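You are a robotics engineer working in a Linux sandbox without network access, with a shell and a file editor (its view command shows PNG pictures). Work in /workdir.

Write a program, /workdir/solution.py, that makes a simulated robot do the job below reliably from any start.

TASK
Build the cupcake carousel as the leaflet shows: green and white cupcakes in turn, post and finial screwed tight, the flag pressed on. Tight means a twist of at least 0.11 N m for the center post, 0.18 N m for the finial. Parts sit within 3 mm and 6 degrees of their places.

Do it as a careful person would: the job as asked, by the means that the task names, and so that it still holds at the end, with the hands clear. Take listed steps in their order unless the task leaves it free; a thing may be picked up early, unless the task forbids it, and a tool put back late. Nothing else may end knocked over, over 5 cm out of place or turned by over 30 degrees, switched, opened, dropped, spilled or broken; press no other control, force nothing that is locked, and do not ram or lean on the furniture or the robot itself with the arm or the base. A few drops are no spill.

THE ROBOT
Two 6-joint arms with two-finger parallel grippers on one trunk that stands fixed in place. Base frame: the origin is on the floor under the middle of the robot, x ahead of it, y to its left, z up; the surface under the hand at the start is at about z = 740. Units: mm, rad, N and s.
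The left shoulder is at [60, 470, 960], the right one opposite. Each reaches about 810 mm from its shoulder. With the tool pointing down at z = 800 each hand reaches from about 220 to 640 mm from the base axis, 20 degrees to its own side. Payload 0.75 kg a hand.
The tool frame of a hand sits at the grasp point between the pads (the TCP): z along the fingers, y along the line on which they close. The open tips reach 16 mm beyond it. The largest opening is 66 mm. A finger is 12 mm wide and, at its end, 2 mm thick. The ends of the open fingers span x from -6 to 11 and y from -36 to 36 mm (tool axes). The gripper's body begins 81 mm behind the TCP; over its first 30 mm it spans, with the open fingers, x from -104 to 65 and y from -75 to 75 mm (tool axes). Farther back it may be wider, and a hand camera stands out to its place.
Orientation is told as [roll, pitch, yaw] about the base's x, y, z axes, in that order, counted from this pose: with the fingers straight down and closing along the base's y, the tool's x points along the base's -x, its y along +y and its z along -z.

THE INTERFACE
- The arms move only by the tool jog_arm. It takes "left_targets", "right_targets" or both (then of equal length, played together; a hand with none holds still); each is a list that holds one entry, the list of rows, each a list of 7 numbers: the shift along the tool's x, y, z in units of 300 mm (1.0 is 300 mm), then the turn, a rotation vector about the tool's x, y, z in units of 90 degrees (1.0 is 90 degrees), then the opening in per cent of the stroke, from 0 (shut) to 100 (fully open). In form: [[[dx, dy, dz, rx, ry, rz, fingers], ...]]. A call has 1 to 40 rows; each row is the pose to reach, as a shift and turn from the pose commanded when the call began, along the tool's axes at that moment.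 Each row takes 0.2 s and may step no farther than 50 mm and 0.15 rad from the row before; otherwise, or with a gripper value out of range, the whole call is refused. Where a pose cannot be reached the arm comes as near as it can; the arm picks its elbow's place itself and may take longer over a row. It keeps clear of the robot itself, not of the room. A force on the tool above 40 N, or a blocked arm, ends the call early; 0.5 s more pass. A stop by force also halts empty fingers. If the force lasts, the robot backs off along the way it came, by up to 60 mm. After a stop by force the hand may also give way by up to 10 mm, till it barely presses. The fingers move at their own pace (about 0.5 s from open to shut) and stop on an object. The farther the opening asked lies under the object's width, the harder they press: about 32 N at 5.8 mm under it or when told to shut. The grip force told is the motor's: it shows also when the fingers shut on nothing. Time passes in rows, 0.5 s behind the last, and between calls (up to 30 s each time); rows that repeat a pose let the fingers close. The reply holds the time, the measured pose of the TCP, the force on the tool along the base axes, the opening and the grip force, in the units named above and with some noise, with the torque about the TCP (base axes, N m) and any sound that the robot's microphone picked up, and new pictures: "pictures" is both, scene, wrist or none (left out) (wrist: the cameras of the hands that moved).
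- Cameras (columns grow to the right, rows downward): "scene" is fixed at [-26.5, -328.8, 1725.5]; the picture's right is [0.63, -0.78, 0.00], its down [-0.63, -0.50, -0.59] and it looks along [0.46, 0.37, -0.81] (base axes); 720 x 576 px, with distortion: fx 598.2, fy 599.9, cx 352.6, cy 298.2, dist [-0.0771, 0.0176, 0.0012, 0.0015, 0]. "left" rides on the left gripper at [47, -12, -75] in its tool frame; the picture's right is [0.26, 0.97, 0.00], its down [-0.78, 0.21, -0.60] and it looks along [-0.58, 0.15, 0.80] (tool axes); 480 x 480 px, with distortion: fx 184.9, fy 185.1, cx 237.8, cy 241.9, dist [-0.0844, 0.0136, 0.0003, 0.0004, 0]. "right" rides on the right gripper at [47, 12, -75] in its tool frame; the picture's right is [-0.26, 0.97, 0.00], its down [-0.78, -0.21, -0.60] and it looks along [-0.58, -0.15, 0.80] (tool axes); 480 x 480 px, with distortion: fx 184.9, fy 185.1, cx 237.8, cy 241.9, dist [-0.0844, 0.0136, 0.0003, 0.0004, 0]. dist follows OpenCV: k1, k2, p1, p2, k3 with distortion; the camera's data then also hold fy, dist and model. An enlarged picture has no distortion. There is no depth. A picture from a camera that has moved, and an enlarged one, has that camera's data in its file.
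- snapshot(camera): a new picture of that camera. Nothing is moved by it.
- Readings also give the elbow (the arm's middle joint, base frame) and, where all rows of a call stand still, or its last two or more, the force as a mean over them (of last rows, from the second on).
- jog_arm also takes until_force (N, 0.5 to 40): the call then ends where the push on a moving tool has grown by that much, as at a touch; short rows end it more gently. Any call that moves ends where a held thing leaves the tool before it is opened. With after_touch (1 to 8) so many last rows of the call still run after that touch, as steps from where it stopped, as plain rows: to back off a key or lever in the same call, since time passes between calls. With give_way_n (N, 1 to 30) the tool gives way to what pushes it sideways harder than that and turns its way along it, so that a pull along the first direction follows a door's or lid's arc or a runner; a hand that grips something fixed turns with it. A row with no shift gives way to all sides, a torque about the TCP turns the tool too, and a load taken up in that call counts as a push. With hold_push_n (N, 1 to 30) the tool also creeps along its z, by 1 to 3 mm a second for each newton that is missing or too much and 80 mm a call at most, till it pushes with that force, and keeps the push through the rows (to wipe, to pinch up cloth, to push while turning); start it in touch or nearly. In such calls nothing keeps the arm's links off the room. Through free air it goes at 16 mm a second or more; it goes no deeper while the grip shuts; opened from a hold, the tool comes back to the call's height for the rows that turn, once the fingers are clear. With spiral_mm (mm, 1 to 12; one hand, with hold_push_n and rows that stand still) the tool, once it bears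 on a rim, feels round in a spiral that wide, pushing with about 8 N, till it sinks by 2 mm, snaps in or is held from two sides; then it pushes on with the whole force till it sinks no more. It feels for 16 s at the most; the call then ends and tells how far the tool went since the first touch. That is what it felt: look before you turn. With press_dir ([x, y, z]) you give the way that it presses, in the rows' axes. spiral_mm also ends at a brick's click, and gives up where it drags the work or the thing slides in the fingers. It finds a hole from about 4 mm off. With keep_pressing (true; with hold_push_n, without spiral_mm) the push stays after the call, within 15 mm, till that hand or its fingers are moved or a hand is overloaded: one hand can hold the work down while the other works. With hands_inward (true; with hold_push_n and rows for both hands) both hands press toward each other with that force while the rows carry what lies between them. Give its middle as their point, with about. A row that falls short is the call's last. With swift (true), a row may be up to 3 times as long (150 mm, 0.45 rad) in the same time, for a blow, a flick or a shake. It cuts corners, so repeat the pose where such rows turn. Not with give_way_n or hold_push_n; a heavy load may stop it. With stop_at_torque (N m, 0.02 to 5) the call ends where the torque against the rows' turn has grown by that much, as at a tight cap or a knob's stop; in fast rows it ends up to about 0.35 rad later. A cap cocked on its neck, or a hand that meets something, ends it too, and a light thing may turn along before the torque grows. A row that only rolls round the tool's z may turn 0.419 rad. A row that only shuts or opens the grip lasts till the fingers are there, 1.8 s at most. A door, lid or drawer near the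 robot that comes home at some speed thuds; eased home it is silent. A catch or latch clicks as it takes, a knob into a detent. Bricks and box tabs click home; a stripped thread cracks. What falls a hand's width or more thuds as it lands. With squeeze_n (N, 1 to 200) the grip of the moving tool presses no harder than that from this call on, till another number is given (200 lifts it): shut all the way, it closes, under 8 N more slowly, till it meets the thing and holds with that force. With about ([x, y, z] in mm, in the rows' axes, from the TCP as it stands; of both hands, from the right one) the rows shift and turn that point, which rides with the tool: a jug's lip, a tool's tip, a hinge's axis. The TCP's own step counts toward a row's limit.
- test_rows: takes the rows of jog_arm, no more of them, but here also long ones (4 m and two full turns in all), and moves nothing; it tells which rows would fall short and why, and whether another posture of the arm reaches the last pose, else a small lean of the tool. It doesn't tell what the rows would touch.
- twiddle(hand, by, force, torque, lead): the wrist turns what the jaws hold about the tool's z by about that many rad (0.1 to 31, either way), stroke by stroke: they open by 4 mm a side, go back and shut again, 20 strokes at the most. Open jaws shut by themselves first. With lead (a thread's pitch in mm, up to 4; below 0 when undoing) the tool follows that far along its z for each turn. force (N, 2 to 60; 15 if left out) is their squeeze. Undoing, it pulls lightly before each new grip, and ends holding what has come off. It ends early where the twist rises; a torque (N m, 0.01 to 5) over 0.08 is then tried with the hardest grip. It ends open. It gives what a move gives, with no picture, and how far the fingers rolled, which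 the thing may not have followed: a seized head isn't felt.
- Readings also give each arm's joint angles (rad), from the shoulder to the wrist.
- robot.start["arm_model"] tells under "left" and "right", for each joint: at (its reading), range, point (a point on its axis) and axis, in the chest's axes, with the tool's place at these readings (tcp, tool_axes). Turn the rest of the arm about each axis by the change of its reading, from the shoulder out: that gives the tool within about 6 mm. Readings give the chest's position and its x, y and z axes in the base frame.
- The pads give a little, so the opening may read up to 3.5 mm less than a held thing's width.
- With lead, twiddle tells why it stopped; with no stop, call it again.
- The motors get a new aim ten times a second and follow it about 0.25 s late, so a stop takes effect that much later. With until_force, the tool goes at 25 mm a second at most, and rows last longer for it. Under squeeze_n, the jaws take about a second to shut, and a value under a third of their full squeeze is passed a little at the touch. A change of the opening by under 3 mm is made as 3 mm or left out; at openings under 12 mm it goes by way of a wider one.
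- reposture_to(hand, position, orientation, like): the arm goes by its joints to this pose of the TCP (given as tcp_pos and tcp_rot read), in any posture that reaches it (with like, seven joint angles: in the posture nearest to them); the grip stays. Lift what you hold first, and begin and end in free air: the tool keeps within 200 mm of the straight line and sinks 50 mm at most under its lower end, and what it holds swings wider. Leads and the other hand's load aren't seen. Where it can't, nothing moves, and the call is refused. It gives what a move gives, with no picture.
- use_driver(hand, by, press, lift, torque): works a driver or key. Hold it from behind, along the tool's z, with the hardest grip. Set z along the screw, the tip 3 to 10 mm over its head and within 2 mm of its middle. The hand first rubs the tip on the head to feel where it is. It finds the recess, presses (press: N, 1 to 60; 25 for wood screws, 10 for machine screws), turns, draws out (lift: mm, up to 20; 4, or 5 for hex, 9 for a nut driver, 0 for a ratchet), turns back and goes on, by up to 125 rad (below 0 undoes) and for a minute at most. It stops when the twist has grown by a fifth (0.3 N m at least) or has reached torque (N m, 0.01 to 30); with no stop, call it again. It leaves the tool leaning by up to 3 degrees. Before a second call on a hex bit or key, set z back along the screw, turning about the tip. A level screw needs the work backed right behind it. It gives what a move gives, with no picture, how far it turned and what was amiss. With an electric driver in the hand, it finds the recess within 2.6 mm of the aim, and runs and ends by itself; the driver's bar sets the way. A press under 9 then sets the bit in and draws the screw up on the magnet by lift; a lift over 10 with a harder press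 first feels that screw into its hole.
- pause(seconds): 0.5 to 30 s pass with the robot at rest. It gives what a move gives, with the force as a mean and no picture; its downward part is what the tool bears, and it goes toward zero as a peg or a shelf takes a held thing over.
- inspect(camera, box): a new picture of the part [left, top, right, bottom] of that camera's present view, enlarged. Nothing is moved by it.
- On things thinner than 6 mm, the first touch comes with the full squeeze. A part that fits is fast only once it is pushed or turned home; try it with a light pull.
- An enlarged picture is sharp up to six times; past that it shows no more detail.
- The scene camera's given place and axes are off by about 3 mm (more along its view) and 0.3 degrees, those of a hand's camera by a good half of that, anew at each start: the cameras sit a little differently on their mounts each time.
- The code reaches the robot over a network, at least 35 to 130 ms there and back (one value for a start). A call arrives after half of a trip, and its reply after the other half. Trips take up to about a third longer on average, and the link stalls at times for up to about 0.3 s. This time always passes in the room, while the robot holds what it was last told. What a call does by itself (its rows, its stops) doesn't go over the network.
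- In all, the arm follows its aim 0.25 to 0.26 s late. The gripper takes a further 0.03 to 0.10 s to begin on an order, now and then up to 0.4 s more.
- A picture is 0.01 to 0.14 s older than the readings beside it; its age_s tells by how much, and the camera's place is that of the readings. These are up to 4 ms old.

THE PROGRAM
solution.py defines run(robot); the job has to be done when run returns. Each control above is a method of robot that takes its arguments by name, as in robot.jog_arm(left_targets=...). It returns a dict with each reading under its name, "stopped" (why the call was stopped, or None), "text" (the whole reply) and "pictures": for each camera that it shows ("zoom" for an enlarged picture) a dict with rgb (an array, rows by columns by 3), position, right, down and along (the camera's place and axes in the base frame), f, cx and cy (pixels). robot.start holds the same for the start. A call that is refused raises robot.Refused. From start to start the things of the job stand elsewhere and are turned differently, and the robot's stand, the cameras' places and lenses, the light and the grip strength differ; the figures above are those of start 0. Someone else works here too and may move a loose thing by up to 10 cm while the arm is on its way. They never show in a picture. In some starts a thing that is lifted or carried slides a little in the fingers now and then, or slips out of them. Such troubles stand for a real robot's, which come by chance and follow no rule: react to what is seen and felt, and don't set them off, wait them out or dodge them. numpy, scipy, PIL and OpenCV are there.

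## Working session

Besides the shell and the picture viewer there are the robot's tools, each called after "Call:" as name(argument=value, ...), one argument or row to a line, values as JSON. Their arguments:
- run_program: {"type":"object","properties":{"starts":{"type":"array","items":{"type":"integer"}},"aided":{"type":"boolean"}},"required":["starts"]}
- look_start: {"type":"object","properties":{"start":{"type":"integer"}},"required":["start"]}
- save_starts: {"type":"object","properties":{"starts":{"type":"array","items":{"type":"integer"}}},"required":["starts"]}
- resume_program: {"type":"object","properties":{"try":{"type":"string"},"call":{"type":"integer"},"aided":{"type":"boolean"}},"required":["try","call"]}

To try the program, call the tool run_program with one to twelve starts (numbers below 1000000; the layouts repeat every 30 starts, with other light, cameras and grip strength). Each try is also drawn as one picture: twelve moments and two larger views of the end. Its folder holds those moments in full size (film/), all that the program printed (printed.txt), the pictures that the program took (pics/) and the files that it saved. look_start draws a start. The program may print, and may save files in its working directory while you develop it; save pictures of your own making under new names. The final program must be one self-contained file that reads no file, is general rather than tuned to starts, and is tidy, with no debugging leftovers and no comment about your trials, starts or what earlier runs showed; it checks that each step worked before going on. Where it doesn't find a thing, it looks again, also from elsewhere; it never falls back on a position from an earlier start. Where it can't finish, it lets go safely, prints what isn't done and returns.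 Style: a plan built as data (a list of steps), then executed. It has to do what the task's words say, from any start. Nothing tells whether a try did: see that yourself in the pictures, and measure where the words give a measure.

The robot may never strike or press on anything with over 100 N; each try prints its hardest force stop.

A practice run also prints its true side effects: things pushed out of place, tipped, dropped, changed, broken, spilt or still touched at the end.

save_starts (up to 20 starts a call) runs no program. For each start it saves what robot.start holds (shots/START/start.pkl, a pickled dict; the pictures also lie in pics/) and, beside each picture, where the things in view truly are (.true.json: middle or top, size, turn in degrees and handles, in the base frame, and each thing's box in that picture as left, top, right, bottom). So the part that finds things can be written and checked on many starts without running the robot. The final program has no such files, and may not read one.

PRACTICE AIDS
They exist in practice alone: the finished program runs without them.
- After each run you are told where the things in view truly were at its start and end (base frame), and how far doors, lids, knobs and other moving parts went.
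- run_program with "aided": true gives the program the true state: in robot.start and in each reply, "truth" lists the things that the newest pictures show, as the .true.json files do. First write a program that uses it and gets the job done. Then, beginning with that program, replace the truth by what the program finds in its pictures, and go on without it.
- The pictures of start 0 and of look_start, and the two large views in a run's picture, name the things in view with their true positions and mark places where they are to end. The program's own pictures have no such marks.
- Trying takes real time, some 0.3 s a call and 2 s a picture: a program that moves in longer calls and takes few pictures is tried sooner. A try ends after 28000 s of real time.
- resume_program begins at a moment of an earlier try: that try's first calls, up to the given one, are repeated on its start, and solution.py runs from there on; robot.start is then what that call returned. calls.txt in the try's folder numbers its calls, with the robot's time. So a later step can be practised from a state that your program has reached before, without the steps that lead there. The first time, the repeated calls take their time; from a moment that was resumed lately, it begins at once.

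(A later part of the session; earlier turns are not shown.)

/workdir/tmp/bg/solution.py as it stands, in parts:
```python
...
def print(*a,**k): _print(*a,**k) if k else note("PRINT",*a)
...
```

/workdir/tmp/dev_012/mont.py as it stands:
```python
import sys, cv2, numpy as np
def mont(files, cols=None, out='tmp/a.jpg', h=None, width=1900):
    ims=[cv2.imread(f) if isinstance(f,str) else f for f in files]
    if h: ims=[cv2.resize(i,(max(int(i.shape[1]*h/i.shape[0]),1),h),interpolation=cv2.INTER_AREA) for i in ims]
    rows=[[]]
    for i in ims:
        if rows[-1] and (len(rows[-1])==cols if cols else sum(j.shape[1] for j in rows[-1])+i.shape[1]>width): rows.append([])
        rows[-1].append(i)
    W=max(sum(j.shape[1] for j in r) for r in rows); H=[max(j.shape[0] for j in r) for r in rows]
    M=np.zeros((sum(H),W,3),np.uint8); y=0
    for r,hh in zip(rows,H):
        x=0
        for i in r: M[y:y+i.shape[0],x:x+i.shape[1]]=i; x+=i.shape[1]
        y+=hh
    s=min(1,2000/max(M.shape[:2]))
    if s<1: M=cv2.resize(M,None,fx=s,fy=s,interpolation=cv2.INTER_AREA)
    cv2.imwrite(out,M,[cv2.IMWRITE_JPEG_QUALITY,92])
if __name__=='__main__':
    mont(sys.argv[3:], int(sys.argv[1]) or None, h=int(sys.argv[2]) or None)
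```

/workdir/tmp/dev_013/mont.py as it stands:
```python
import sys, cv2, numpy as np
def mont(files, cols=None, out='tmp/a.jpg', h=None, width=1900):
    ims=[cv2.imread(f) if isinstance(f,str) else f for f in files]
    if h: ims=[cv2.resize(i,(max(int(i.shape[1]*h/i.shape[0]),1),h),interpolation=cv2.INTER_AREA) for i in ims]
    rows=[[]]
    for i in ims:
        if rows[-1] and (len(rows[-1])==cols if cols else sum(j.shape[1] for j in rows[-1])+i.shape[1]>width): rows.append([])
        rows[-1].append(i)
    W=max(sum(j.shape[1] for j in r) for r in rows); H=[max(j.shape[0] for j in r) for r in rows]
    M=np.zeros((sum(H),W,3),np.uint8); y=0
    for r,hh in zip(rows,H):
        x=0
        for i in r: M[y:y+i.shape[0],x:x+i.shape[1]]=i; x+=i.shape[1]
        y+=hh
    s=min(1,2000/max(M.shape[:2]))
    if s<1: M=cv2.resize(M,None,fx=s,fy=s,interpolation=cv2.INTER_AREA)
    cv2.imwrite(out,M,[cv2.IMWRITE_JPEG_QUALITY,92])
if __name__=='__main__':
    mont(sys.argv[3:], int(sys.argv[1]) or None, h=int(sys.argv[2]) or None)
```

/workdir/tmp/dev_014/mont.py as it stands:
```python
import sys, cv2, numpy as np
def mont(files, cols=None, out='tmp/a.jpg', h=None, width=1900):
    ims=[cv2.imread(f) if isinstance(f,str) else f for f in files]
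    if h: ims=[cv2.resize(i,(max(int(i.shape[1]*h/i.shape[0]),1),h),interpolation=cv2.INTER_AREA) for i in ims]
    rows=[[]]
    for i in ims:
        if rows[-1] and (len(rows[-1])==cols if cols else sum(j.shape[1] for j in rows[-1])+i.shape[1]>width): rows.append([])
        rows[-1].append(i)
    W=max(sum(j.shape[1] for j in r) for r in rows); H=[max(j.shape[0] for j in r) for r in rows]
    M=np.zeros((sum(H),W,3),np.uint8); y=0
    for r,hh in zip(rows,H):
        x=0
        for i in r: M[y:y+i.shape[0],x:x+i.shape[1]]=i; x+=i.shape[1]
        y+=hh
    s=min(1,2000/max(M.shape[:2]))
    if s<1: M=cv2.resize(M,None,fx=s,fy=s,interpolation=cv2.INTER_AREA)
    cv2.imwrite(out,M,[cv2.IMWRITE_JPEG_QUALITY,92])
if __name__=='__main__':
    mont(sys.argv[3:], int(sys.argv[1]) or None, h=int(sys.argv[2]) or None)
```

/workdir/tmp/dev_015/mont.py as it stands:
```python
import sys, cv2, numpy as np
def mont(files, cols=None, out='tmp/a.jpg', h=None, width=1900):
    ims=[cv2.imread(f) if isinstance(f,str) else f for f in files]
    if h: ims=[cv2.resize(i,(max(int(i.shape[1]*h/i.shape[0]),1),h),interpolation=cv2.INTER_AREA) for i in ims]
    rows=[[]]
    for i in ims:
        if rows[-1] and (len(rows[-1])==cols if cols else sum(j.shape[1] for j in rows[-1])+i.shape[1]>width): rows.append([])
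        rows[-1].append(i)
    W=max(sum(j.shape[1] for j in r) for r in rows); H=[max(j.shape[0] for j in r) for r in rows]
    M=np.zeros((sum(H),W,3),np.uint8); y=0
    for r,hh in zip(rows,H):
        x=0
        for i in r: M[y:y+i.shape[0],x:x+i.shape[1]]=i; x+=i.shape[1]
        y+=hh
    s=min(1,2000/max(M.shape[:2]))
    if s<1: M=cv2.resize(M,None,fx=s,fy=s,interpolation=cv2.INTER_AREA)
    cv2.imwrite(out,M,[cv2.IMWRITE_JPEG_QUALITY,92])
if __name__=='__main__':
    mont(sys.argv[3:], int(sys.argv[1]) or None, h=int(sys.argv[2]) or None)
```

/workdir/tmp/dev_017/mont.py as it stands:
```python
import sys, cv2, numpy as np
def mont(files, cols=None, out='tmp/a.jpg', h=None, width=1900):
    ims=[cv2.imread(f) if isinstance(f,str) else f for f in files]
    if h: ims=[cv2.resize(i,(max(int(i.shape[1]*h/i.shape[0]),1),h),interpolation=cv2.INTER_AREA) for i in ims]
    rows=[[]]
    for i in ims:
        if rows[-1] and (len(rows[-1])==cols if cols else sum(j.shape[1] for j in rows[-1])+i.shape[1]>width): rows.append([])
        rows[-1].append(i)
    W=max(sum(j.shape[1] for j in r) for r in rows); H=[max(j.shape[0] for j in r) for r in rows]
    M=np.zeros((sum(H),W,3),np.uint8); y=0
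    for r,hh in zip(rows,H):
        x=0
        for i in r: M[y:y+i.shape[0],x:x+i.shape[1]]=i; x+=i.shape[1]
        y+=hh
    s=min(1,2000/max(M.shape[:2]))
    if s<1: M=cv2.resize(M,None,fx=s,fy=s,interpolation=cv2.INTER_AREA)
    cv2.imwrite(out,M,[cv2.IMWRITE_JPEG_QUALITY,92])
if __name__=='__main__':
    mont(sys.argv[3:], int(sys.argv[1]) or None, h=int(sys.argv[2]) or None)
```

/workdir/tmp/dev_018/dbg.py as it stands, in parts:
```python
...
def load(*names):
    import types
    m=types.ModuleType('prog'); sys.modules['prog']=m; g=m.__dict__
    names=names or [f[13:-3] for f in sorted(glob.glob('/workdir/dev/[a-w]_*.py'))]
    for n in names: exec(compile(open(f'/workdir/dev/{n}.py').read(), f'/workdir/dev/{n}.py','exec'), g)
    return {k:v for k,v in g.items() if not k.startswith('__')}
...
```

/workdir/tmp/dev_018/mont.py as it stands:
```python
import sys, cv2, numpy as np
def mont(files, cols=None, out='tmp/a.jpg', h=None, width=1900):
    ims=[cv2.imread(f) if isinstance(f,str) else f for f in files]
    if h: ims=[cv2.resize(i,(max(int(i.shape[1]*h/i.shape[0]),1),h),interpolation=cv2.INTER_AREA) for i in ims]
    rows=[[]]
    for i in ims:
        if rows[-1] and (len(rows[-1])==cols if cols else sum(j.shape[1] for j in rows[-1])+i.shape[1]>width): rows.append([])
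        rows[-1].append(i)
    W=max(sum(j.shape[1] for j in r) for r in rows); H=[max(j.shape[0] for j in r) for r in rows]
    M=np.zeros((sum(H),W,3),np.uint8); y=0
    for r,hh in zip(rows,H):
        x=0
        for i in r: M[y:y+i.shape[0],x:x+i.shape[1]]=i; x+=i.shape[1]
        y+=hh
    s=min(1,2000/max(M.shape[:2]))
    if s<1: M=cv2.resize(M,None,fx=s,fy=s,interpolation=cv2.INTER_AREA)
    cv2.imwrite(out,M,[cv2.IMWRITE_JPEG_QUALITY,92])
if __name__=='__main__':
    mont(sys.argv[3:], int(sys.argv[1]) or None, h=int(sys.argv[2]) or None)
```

View /workdir/tmp/a.jpg

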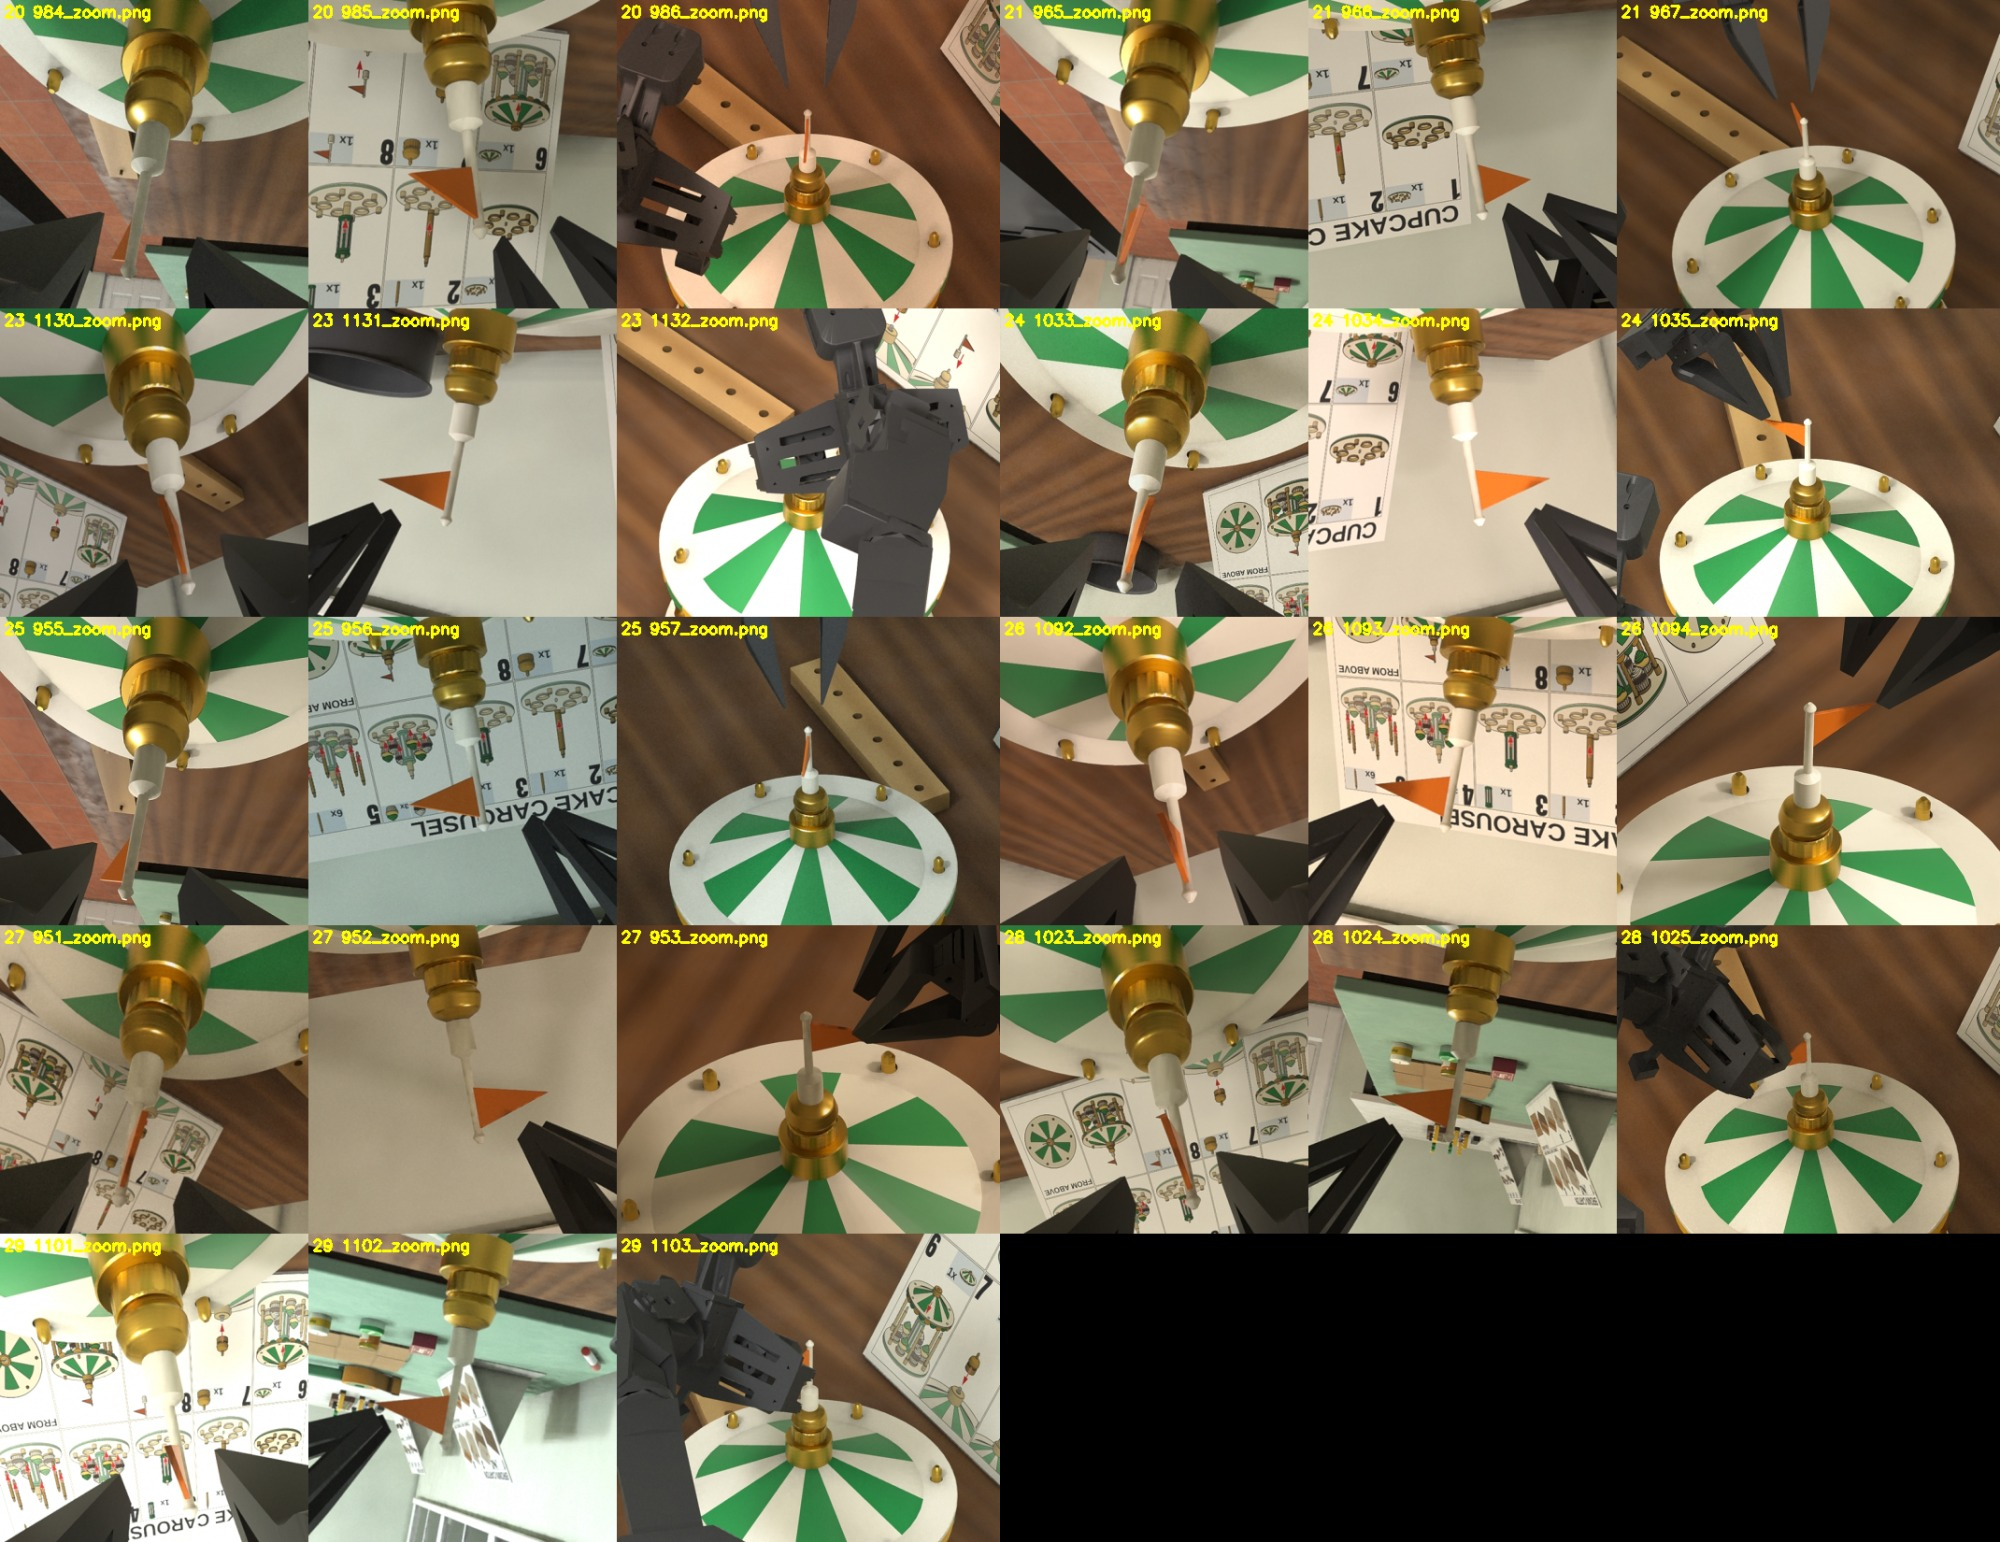

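```bash
cd /workdir && head -c 1500 runs/018_start23/calls.txt; echo ...; ls runs/018_start23/pics | grep -v json | sed 's/.*_//' | sort | uniq -c; cat runs/018_start23/pics/1132_zoom.json; grep -n "def plan\|def make_plan\|^def run\|Step(" solution.py
```

```text
1 0.8 s reposture_to
2 1.6 s reposture_to
3 4.6 s jog_arm
4 9.4 s jog_arm
5 9.5 s inspect
6 10.1 s inspect
7 10.2 s inspect
8 10.2 s inspect
9 10.3 s inspect
10 12.8 s jog_arm
11 12.9 s snapshot
12 16.1 s jog_arm
13 16.1 s snapshot
14 16.2 s inspect
15 18.3 s jog_arm
16 18.5 s snapshot
17 18.6 s inspect
18 21.0 s jog_arm
19 21.1 s snapshot
20 21.1 s inspect
21 23.6 s jog_arm
22 23.6 s snapshot
23 23.7 s inspect
24 26.9 s jog_arm
25 27.0 s snapshot
26 30.2 s jog_arm
27 30.3 s snapshot
28 30.4 s inspect
29 33.6 s jog_arm
30 33.7 s snapshot
31 33.8 s inspect
32 37.2 s jog_arm
33 37.2 s snapshot
34 37.3 s inspect
35 41.0 s jog_arm
36 46.4 s jog_arm
37 46.5 s snapshot
38 46.6 s inspect
39 49.0 s jog_arm
40 49.0 s snapshot
41 49.3 s inspect
42 51.5 s jog_arm
43 51.6 s snapshot
44 51.7 s inspect
45 54.1 s jog_arm
46 54.1 s snapshot
47 54.2 s inspect
48 57.4 s jog_arm
49 57.5 s snapshot
50 60.5 s jog_arm
51 60.6 s snapshot
52 60.6 s inspect
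53 63.9 s jog_arm
54 63.9 s snapshot
55 64.0 s inspect
56 66.0 s jog_arm
57 66.1 s snapshot
58 72.7 s jog_arm
59 72.8 s snapshot
60 72.9 s inspect
61 78.7 s jog_arm
62 102.2 s jog_arm
63 102.2 s inspect
64 103.9 s jog_arm
65 104.0 s inspect
66 106.0 s jog_arm
67 107.8 s jog_arm
68 109.5 s jog_arm
69 109.6 s inspect
70 113.3 s jog_arm
71 117.1 s jog_arm
72 117.2 s inspect
73 117.3 s inspect
74 117.4 s inspect
75 119.1 s jog_arm
76 119.8 s jog_arm
77 121.6 s jog_arm
78 122.6 s jog_arm
79 122.6 s inspect
80 122.7 s inspect
81 122.8 s inspect
82 124.3...
     14 left.png
     15 right.png
      1 scene.png
    323 zoom.png
{"position": [-353.4, -828.2, 2282.2], "right": [0.7461, -0.6658, 0.0], "down": [-0.5144, -0.5764, -0.635], "along": [0.4228, 0.4738, -0.7725], "f": 4363.3, "cx": 171.3, "cy": 470.1, "age_s": 0.019}1966:    Step(POST, BASE, 0 * Z, Fitting((10.0,), (3.0,), slack=5.5, twist=0.11)),
1967:    Step(DRUM, BASE, 0 * Z, Fitting((183.0, 153.0), (3.0, 6.0, 9.0))),
1968:    *(Step((GREEN_CUPCAKE, WHITE_CUPCAKE)[ring % 2], BASE, RINGS[ring],
1970:    *(Step(POLE, BASE, SOCKETS[socket] + 2 * Z, Fitting((16.0,), (3.0, 6.0))) for socket in (0, 1, 5, 2, 4, 3)),
1971:    Step(CANOPY, BASE, 106 * Z, Fitting((30.0, 16.0), (3.0,), period=CANOPY.period)),
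1972:    Step(FINIAL, POST, 174.3 * Z, Fitting((9.0,), (3.0,), slack=8.4, twist=0.18)),
1973:    Step(FLAG, FINIAL, 27 * Z, Fitting((10.0,), (4.0,), slack=2.0)),
2080:def run(robot):
```

```bash
cd /workdir && python3 - <<'E'
import glob,re,cv2,sys,json,numpy as np
sys.path.insert(0,'dev')
from mont import mont
# scene zooms, as contact sheets with call numbers, to pick the one with all cupcakes in
for s in (20,21,23,24,25,26,27,28,29):
    fs=sorted(glob.glob(f'runs/018_start{s}/pics/*_zoom.png'),key=lambda f:int(re.findall(r'/(\d+)_',f)[-1]))
    T={int(l.split()[0]):float(l.split()[1]) for l in open(f'runs/018_start{s}/calls.txt')}
    sc=[f for f in fs if json.load(open(f[:-4]+'.json'))['position'][2]>1500]
    print(s,len(sc),[(int(re.findall(r'/(\d+)_',f)[-1]),int(T.get(int(re.findall(r'/(\d+)_',f)[-1]),0))) for f in sc][-45:-8])
E
sed -n 1955,2091p solution.py
```

```text
20 77 [(444, 725), (465, 748), (473, 760), (478, 765), (493, 780), (501, 793), (506, 797), (519, 811), (530, 829), (535, 833), (550, 849), (560, 864), (565, 867), (580, 883), (590, 900), (595, 906), (612, 923), (622, 939), (627, 945), (642, 961), (650, 991), (655, 994), (671, 1015), (681, 1032), (687, 1042), (704, 1062), (716, 1079), (721, 1088), (725, 1098), (738, 1123), (745, 1138), (750, 1147), (763, 1171), (785, 1217), (809, 1253), (831, 1286), (855, 1318)]
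21 73 [(414, 658), (430, 674), (439, 688), (444, 692), (456, 702), (464, 714), (470, 721), (486, 737), (496, 753), (502, 761), (515, 779), (525, 794), (530, 799), (544, 815), (552, 827), (557, 833), (571, 850), (580, 865), (585, 867), (599, 890), (608, 924), (613, 929), (626, 943), (635, 955), (640, 963), (658, 992), (667, 1002), (680, 1018), (685, 1033), (689, 1045), (704, 1078), (713, 1100), (718, 1111), (729, 1136), (750, 1172), (773, 1210), (795, 1238)]
23 86 [(555, 827), (565, 841), (570, 846), (586, 863), (596, 879), (601, 883), (615, 904), (623, 918), (628, 922), (645, 940), (653, 951), (658, 956), (676, 974), (686, 989), (691, 993), (706, 1011), (716, 1018), (721, 1023), (734, 1046), (742, 1056), (747, 1060), (760, 1079), (769, 1090), (774, 1093), (788, 1107), (799, 1120), (804, 1127), (808, 1136), (820, 1160), (829, 1171), (834, 1177), (846, 1201), (878, 1256), (910, 1312), (940, 1350), (971, 1388), (1019, 1450)]
24 80 [(521, 779), (531, 795), (536, 801), (550, 817), (560, 829), (565, 834), (577, 846), (588, 861), (593, 866), (606, 880), (616, 893), (621, 898), (637, 923), (645, 934), (650, 941), (665, 956), (673, 964), (678, 969), (692, 981), (706, 1008), (712, 1017), (719, 1031), (727, 1036), (733, 1042), (745, 1055), (750, 1063), (756, 1077), (770, 1106), (774, 1112), (782, 1129), (787, 1140), (799, 1160), (824, 1210), (852, 1263), (880, 1306), (906, 1337), (951, 1400)]
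25 78 [(439, 673), (447, 687), (452, 692), (464, 704), (471, 714), (476, 718), (489, 730), (500, 748), (505, 751), (519, 766), (529, 781), (534, 783), (549, 797), (559, 814), (564, 820), (580, 836), (588, 845), (593, 851), (608, 866), (616, 878), (621, 884), (635, 903), (645, 918), (650, 932), (666, 955), (678, 972), (683, 980), (687, 991), (702, 1017), (708, 1030), (713, 1036), (724, 1060), (744, 1098), (765, 1128), (786, 1152), (806, 1178), (846, 1222)]
26 84 [(515, 695), (525, 708), (530, 716), (548, 733), (558, 745), (563, 753), (579, 769), (589, 782), (594, 786), (610, 801), (620, 814), (625, 820), (640, 833), (649, 842), (654, 846), (668, 865), (678, 890), (683, 898), (697, 922), (706, 943), (711, 955), (747, 1007), (748, 1016), (749, 1018), (763, 1029), (776, 1042), (783, 1050), (788, 1059), (792, 1069), (806, 1095), (814, 1103), (819, 1112), (832, 1136), (864, 1191), (896, 1246), (928, 1289), (960, 1327)]
27 74 [(417, 598), (432, 619), (437, 628), (442, 631), (457, 649), (465, 661), (470, 664), (484, 680), (494, 698), (499, 701), (513, 716), (523, 731), (528, 735), (543, 754), (553, 768), (558, 772), (573, 790), (581, 802), (586, 807), (601, 822), (608, 846), (613, 850), (628, 869), (639, 885), (644, 891), (661, 920), (670, 931), (675, 935), (680, 946), (701, 978), (717, 1020), (724, 1037), (729, 1053), (743, 1079), (765, 1116), (787, 1152), (810, 1179)]
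28 82 [(498, 798), (513, 811), (523, 825), (528, 833), (547, 854), (557, 868), (562, 874), (577, 896), (587, 911), (592, 917), (606, 934), (616, 951), (621, 955), (637, 971), (644, 981), (649, 986), (663, 999), (673, 1009), (679, 1014), (693, 1035), (703, 1051), (708, 1057), (721, 1074), (732, 1087), (737, 1099), (753, 1121), (767, 1135), (773, 1149), (777, 1159), (791, 1186), (799, 1208), (804, 1213), (816, 1243), (837, 1290), (857, 1313), (876, 1338), (896, 1366)]
29 84 [(531, 759), (536, 768), (551, 781), (562, 800), (567, 803), (582, 819), (592, 837), (598, 842), (611, 856), (619, 865), (624, 870), (639, 886), (646, 915), (651, 920), (665, 938), (676, 951), (681, 953), (698, 978), (708, 992), (722, 1008), (730, 1014), (735, 1025), (740, 1033), (755, 1063), (762, 1072), (767, 1084), (777, 1108), (807, 1163), (833, 1199), (860, 1231), (907, 1297), (952, 1350), (965, 1362), (974, 1390), (991, 1421), (997, 1428), (1005, 1442)]
# ---------------------------------------------------------------- the job

@dataclass(frozen=True, eq=False)
class Step:
    kind: Kind
    on: Kind  # what carries the part
    place: np.ndarray  # where its foot goes, in the axes of that
    fitting: Fitting


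PLAN = [
    Step(POST, BASE, 0 * Z, Fitting((10.0,), (3.0,), slack=5.5, twist=0.11)),
    Step(DRUM, BASE, 0 * Z, Fitting((183.0, 153.0), (3.0, 6.0, 9.0))),
    *(Step((GREEN_CUPCAKE, WHITE_CUPCAKE)[ring % 2], BASE, RINGS[ring],
           Fitting((8.0,), (0.0, 2.5), within=1.7, funnel=1.5)) for ring in (0, 5, 1, 4, 2, 3)),
    *(Step(POLE, BASE, SOCKETS[socket] + 2 * Z, Fitting((16.0,), (3.0, 6.0))) for socket in (0, 1, 5, 2, 4, 3)),
    Step(CANOPY, BASE, 106 * Z, Fitting((30.0, 16.0), (3.0,), period=CANOPY.period)),
    Step(FINIAL, POST, 174.3 * Z, Fitting((9.0,), (3.0,), slack=8.4, twist=0.18)),
    Step(FLAG, FINIAL, 27 * Z, Fitting((10.0,), (4.0,), slack=2.0)),
]


class Builder:
    """Carries out the steps of the plan and mends what goes wrong."""

    def __init__(self, robot):
        self.room = Room([Arm(robot, side) for side in ("left", "right")])
        self.eyes = Eyes(robot, self.room)
        self.hands = Hands(self.room, self.eyes)
        self.built, self.stale, self.rack_drawn = {}, False, False

    def prepare(self):
        for arm in self.room.arms:
            arm.settle_aim()
        self.eyes.survey(self.eyes.calibrate())

    @property
    def holder(self):
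        return next((arm for arm in self.room.arms if arm.load), None)

    def seat_of(self, step):
        parent = next(part for part in self.room.parts if part.done and part.kind is step.on)
        return Seat(frame(step.place), parent, step.fitting)

    def sockets_besides(self, step):
        return [self.seat_of(other) for other in PLAN if other.kind is POLE and other is not step]

    def part_at(self, seat, kind):
        return next((part for part in self.room.loose(kind)
                     if part.parent is seat.parent and seat.beside(part) < 20), None)

    def bring(self, step, seat):
        """Gets a part onto a seat, by way of rests where it has to be gripped anew."""
        for _ in range(4):
            arm, stop = self.holder, seat
            if not arm:
                misplaced = self.part_at(seat, step.kind)
                parts = [misplaced] if misplaced else self.room.loose(step.kind)
                if not parts:
                    raise Lost(f"no {step.kind.name} is in sight")
                for part in parts:
                    if not part.parent and (part.lying or part.kind is FINIAL or part.kind is FLAG and self.room.whim):
                        self.eyes.look_closely(part)
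                arm, part, grip, stop = self.room.choose(parts, seat, self.sockets_besides(step))
                self.hands.grasp(arm, part, grip)
                self.hands.lift(arm)
            part = arm.load
            self.hands.put(arm, stop)
            if stop is seat:
                return part
        raise Trouble(f"the {step.kind.name} does not get to its place")

    def attempt(self, step):
        seat = self.seat_of(step)
        part = self.part_at(seat, step.kind)
        if not part or not seat.takes(part):
            part = self.bring(step, seat)
        if seat.slack and seat.takes(part) and not part.fast:
            (self.hands.screw if step.fitting.twist else self.hands.snap_on)(part, seat)
        if not seat.keeps(part):
            raise Trouble(f"the {step.kind.name} is not home")
        part.done, self.built[step] = True, part

    def mend(self, step, troubles):
        """Gets ready for another attempt."""
        self.room.whim = min(0.12 * len(troubles), 0.6)
        if self.holder:
            self.hands.check_hold(self.holder)
        if isinstance(troubles[-1], Hemmed):
            self.stale = True
            if not self.rack_drawn and step.kind is not POLE and self.hands.draw_rack(self.room.loose(step.kind)[0]):
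                self.rack_drawn = True
            else:
                self.room.daring = min(self.room.daring + 2, 6)
        if self.stale:
            self.eyes.survey()
            self.stale, seat = False, self.seat_of(step)
            if self.room.missing(step.kind) and not self.part_at(seat, step.kind):
                self.eyes.look_on(seat, step.kind)
        elif self.holder and len(troubles) % 2 == 0:
            self.hands.set_down(self.holder, self.sockets_besides(step))

    def carry_out(self, step):
        troubles, self.room.whim, self.room.daring = [], 0.0, 0.0
        while len(troubles) < 10:
            try:
                if troubles:
                    self.mend(step, troubles)
                return self.attempt(step)
            except Trouble as trouble:
                print(f"Trying again: {trouble}.")
                troubles.append(trouble)
                self.stale |= isinstance(trouble, Lost)
        raise troubles[-1]

    def stand_clear(self):
        """Puts down what a hand still holds and parks the arms."""
        with contextlib.suppress(Trouble):
            if self.holder:
                self.hands.set_down(self.holder, self.sockets_besides(None))
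        for arm in self.room.arms:
            with contextlib.suppress(Trouble):
                self.room.go(arm, arm.parking)


def run(robot):
    builder = Builder(robot)
    try:
        builder.prepare()
        for step in PLAN:
            builder.carry_out(step)
    except (Trouble, robot.Refused) as trouble:
        print(f"Giving up: {trouble}.")
    with contextlib.suppress(robot.Refused):
        builder.stand_clear()
    left = [step.kind.name for step in PLAN if step not in builder.built]
    print(f"Not done: {', '.join(left)}." if left else "The carousel is built.")
```

```bash
cd /workdir && python3 - <<'E'
import glob,re,cv2,sys,json,numpy as np
sys.path.insert(0,'dev')
from mont import mont
pick={20:(642,622,595),21:(599,580,557),23:(721,706,676),24:(665,645,621),25:(588,564,549),26:(649,625,610),27:(581,558,543),28:(673,649,637),29:(639,619,598)}
ims=[]
for s,ns in pick.items():
    for n in ns:
        f=glob.glob(f'runs/018_start{s}/pics/*{n}_zoom.png'); f=[x for x in f if int(re.findall(r'/(\d+)_',x)[-1])==n][0]
        im=cv2.imread(f); im=cv2.resize(im,(int(im.shape[1]*330/im.shape[0]),330),interpolation=cv2.INTER_AREA)
        cv2.putText(im,f'{s} #{n}',(4,18),0,.55,(0,255,255),2); ims.append(im)
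mont(ims,6)
E
```

```text
(no output)
```

View /workdir/tmp/a.jpg

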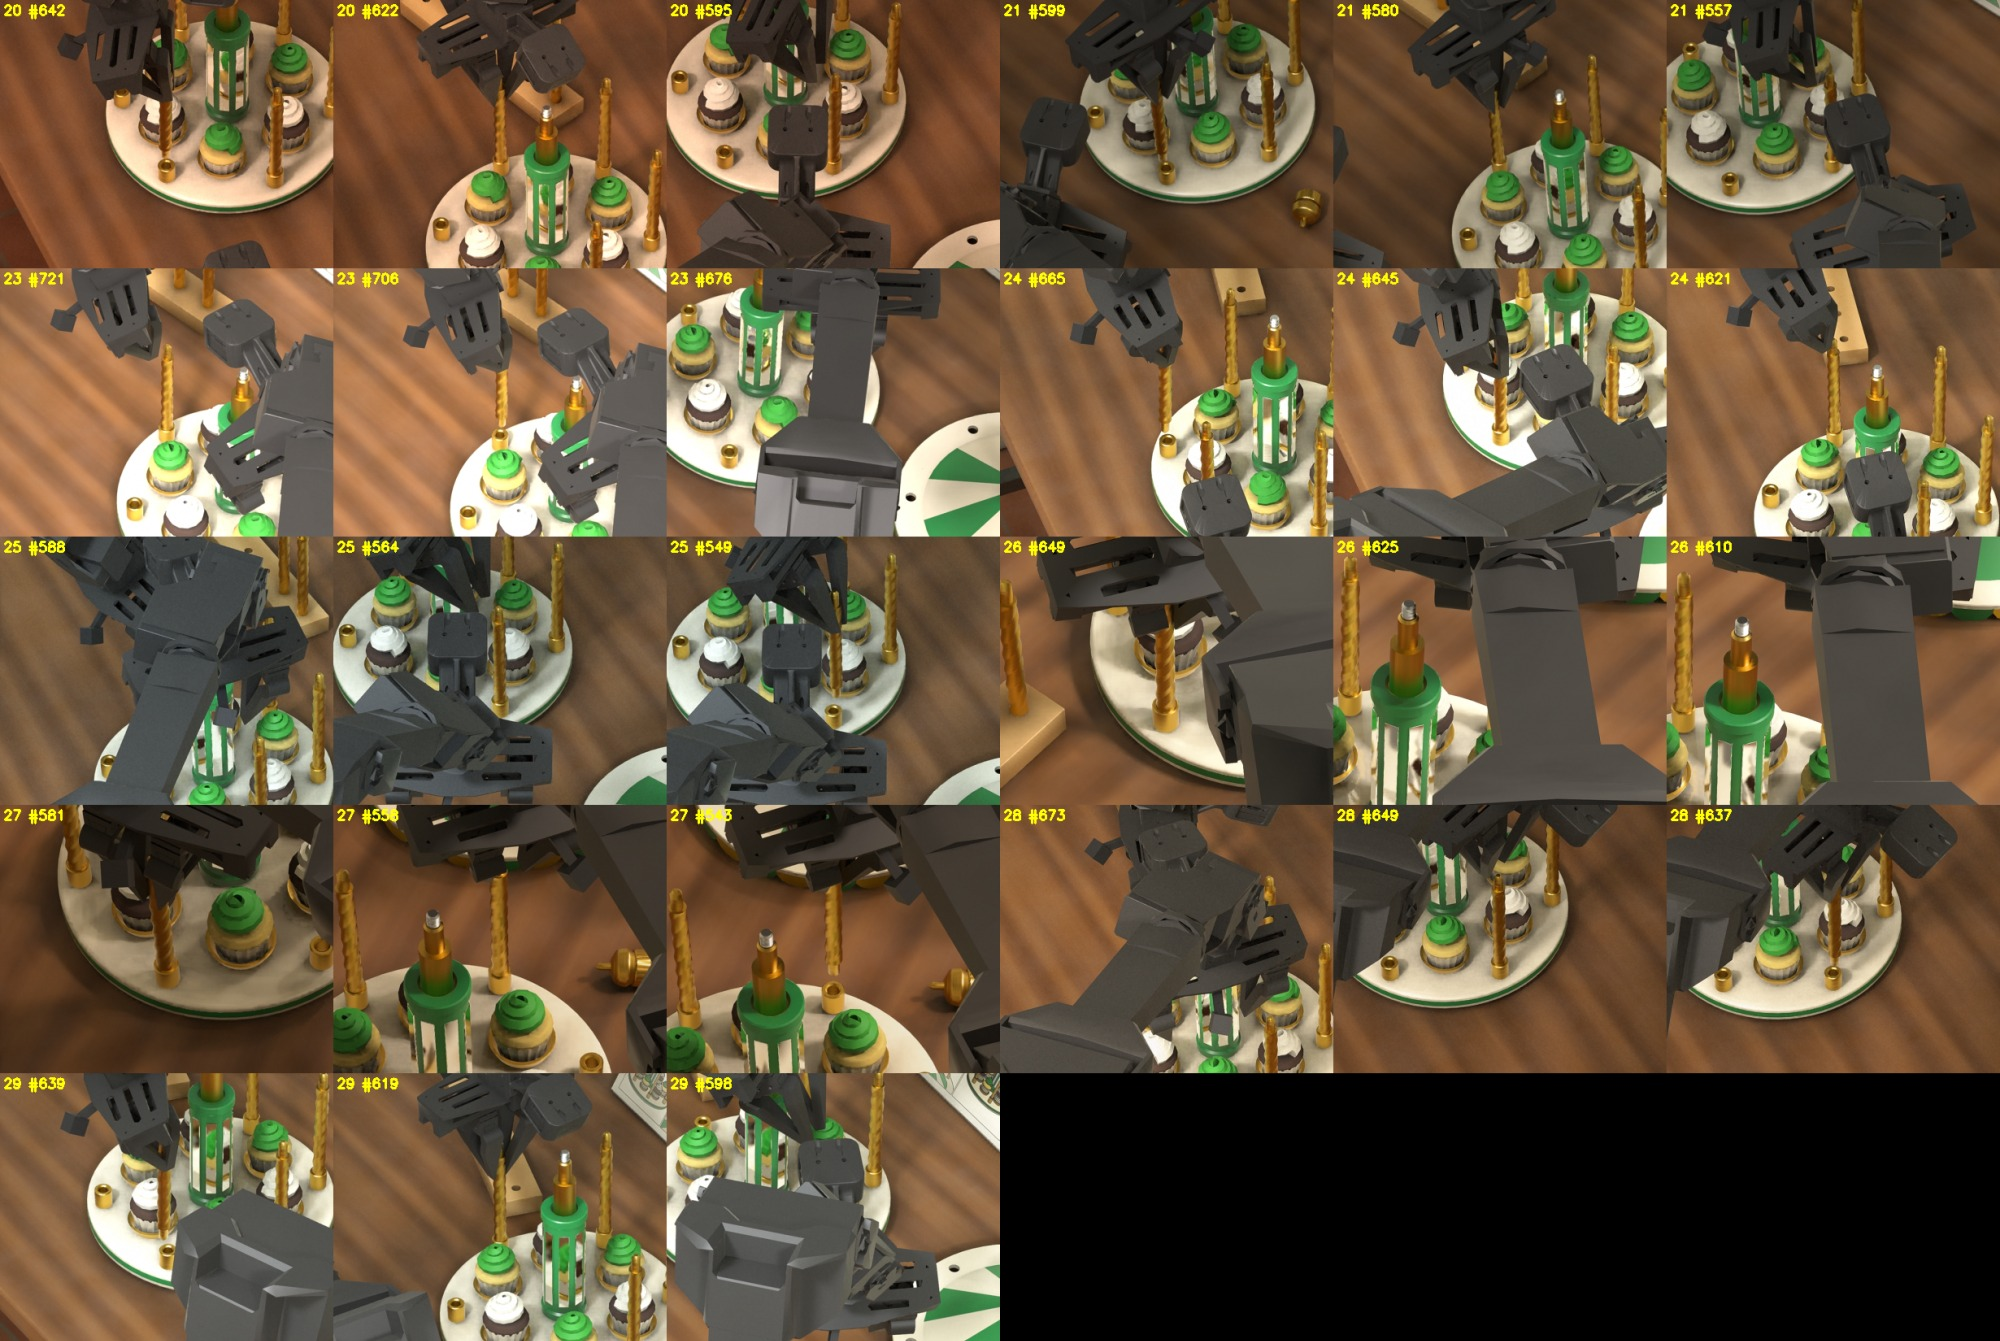

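```bash
cd /workdir && python3 - <<'E'
import glob,re,cv2,sys,json,numpy as np
sys.path.insert(0,'dev')
from mont import mont
pick={26:(515,525,548,563,579,594,668,678),27:(457,470,484,499,513,528,601,613),28:(547,562,577,592,606,621,693,708)}
ims=[]
for s,ns in pick.items():
    for n in ns:
        f=glob.glob(f'runs/018_start{s}/pics/*{n}_zoom.png'); f=[x for x in f if int(re.findall(r'/(\d+)_',x)[-1])==n][0]
        im=cv2.imread(f); im=cv2.resize(im,(int(im.shape[1]*330/im.shape[0]),330),interpolation=cv2.INTER_AREA)
        cv2.putText(im,f'{s} #{n}',(4,18),0,.55,(0,255,255),2); ims.append(im)
mont(ims,4)
E
cat runs/018_start22/printed.txt; wc -l runs/018_start22/calls.txt; cat build.sh; ls dev src 2>/dev/null | head -80
```

```text
Trying again: the canopy does not go into its place.
Trying again: the right arm was stopped: stopped in row 7 (right hand): the held thing left the tool; the commanded pose is now the measured one.
Trying again: the finial slipped out of the fingers.
Trying again: no hand can bring a finial to its place.
Trying again: no hand can bring a finial to its place.
Trying again: the hand does not get to the finial.
Trying again: the right arm was stopped: stopped in row 1 (right hand): the force on the tool passed its limit at 40 N (the readings are from after the stop); the commanded pose is now the measured one.
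Trying again: the right arm was stopped: stopped in row 1 (right hand): the force on the tool passed its limit at 40 N (the readings are from after the stop); the commanded pose is now the measured one.
Trying again: the right arm was stopped: stopped in row 1 (right hand): the force on the tool passed its limit at 40 N (the readings are from after the stop); the commanded pose is now the measured one.
Trying again: the right arm was stopped: stopped in row 1 (right hand): the force on the tool passed its limit at 40 N (the readings are from after the stop); the commanded pose is now the measured one.
Trying again: no hand can bring a finial to its place.
Giving up: no hand can bring a finial to its place.
Not done: finial, flag.
967 runs/018_start22/calls.txt
#!/bin/bash
# usage: build.sh [dev pieces...]
cd /workdir; cat dev/[a-w]_*.py > solution.py; for f in "$@"; do cat dev/$f.py >> solution.py; done; python3 -m py_compile solution.py && wc -l solution.py
dev:
a_geom.py
b_vision.py
c_kin.py
d_parts.py
dbg.py
e_find.py
f_arm.py
fake.py
g_plan.py
h_eyes.py
i_hands.py
j_job.py
mock.py
mont.py
x1.py
x2.py
x3.py
x4.py
x5.py
x6.py
x7.py
x8.py
x9.py
x_hook.py
x_lib.py
x_lib2.py
x_log.py
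x_watch.py
```

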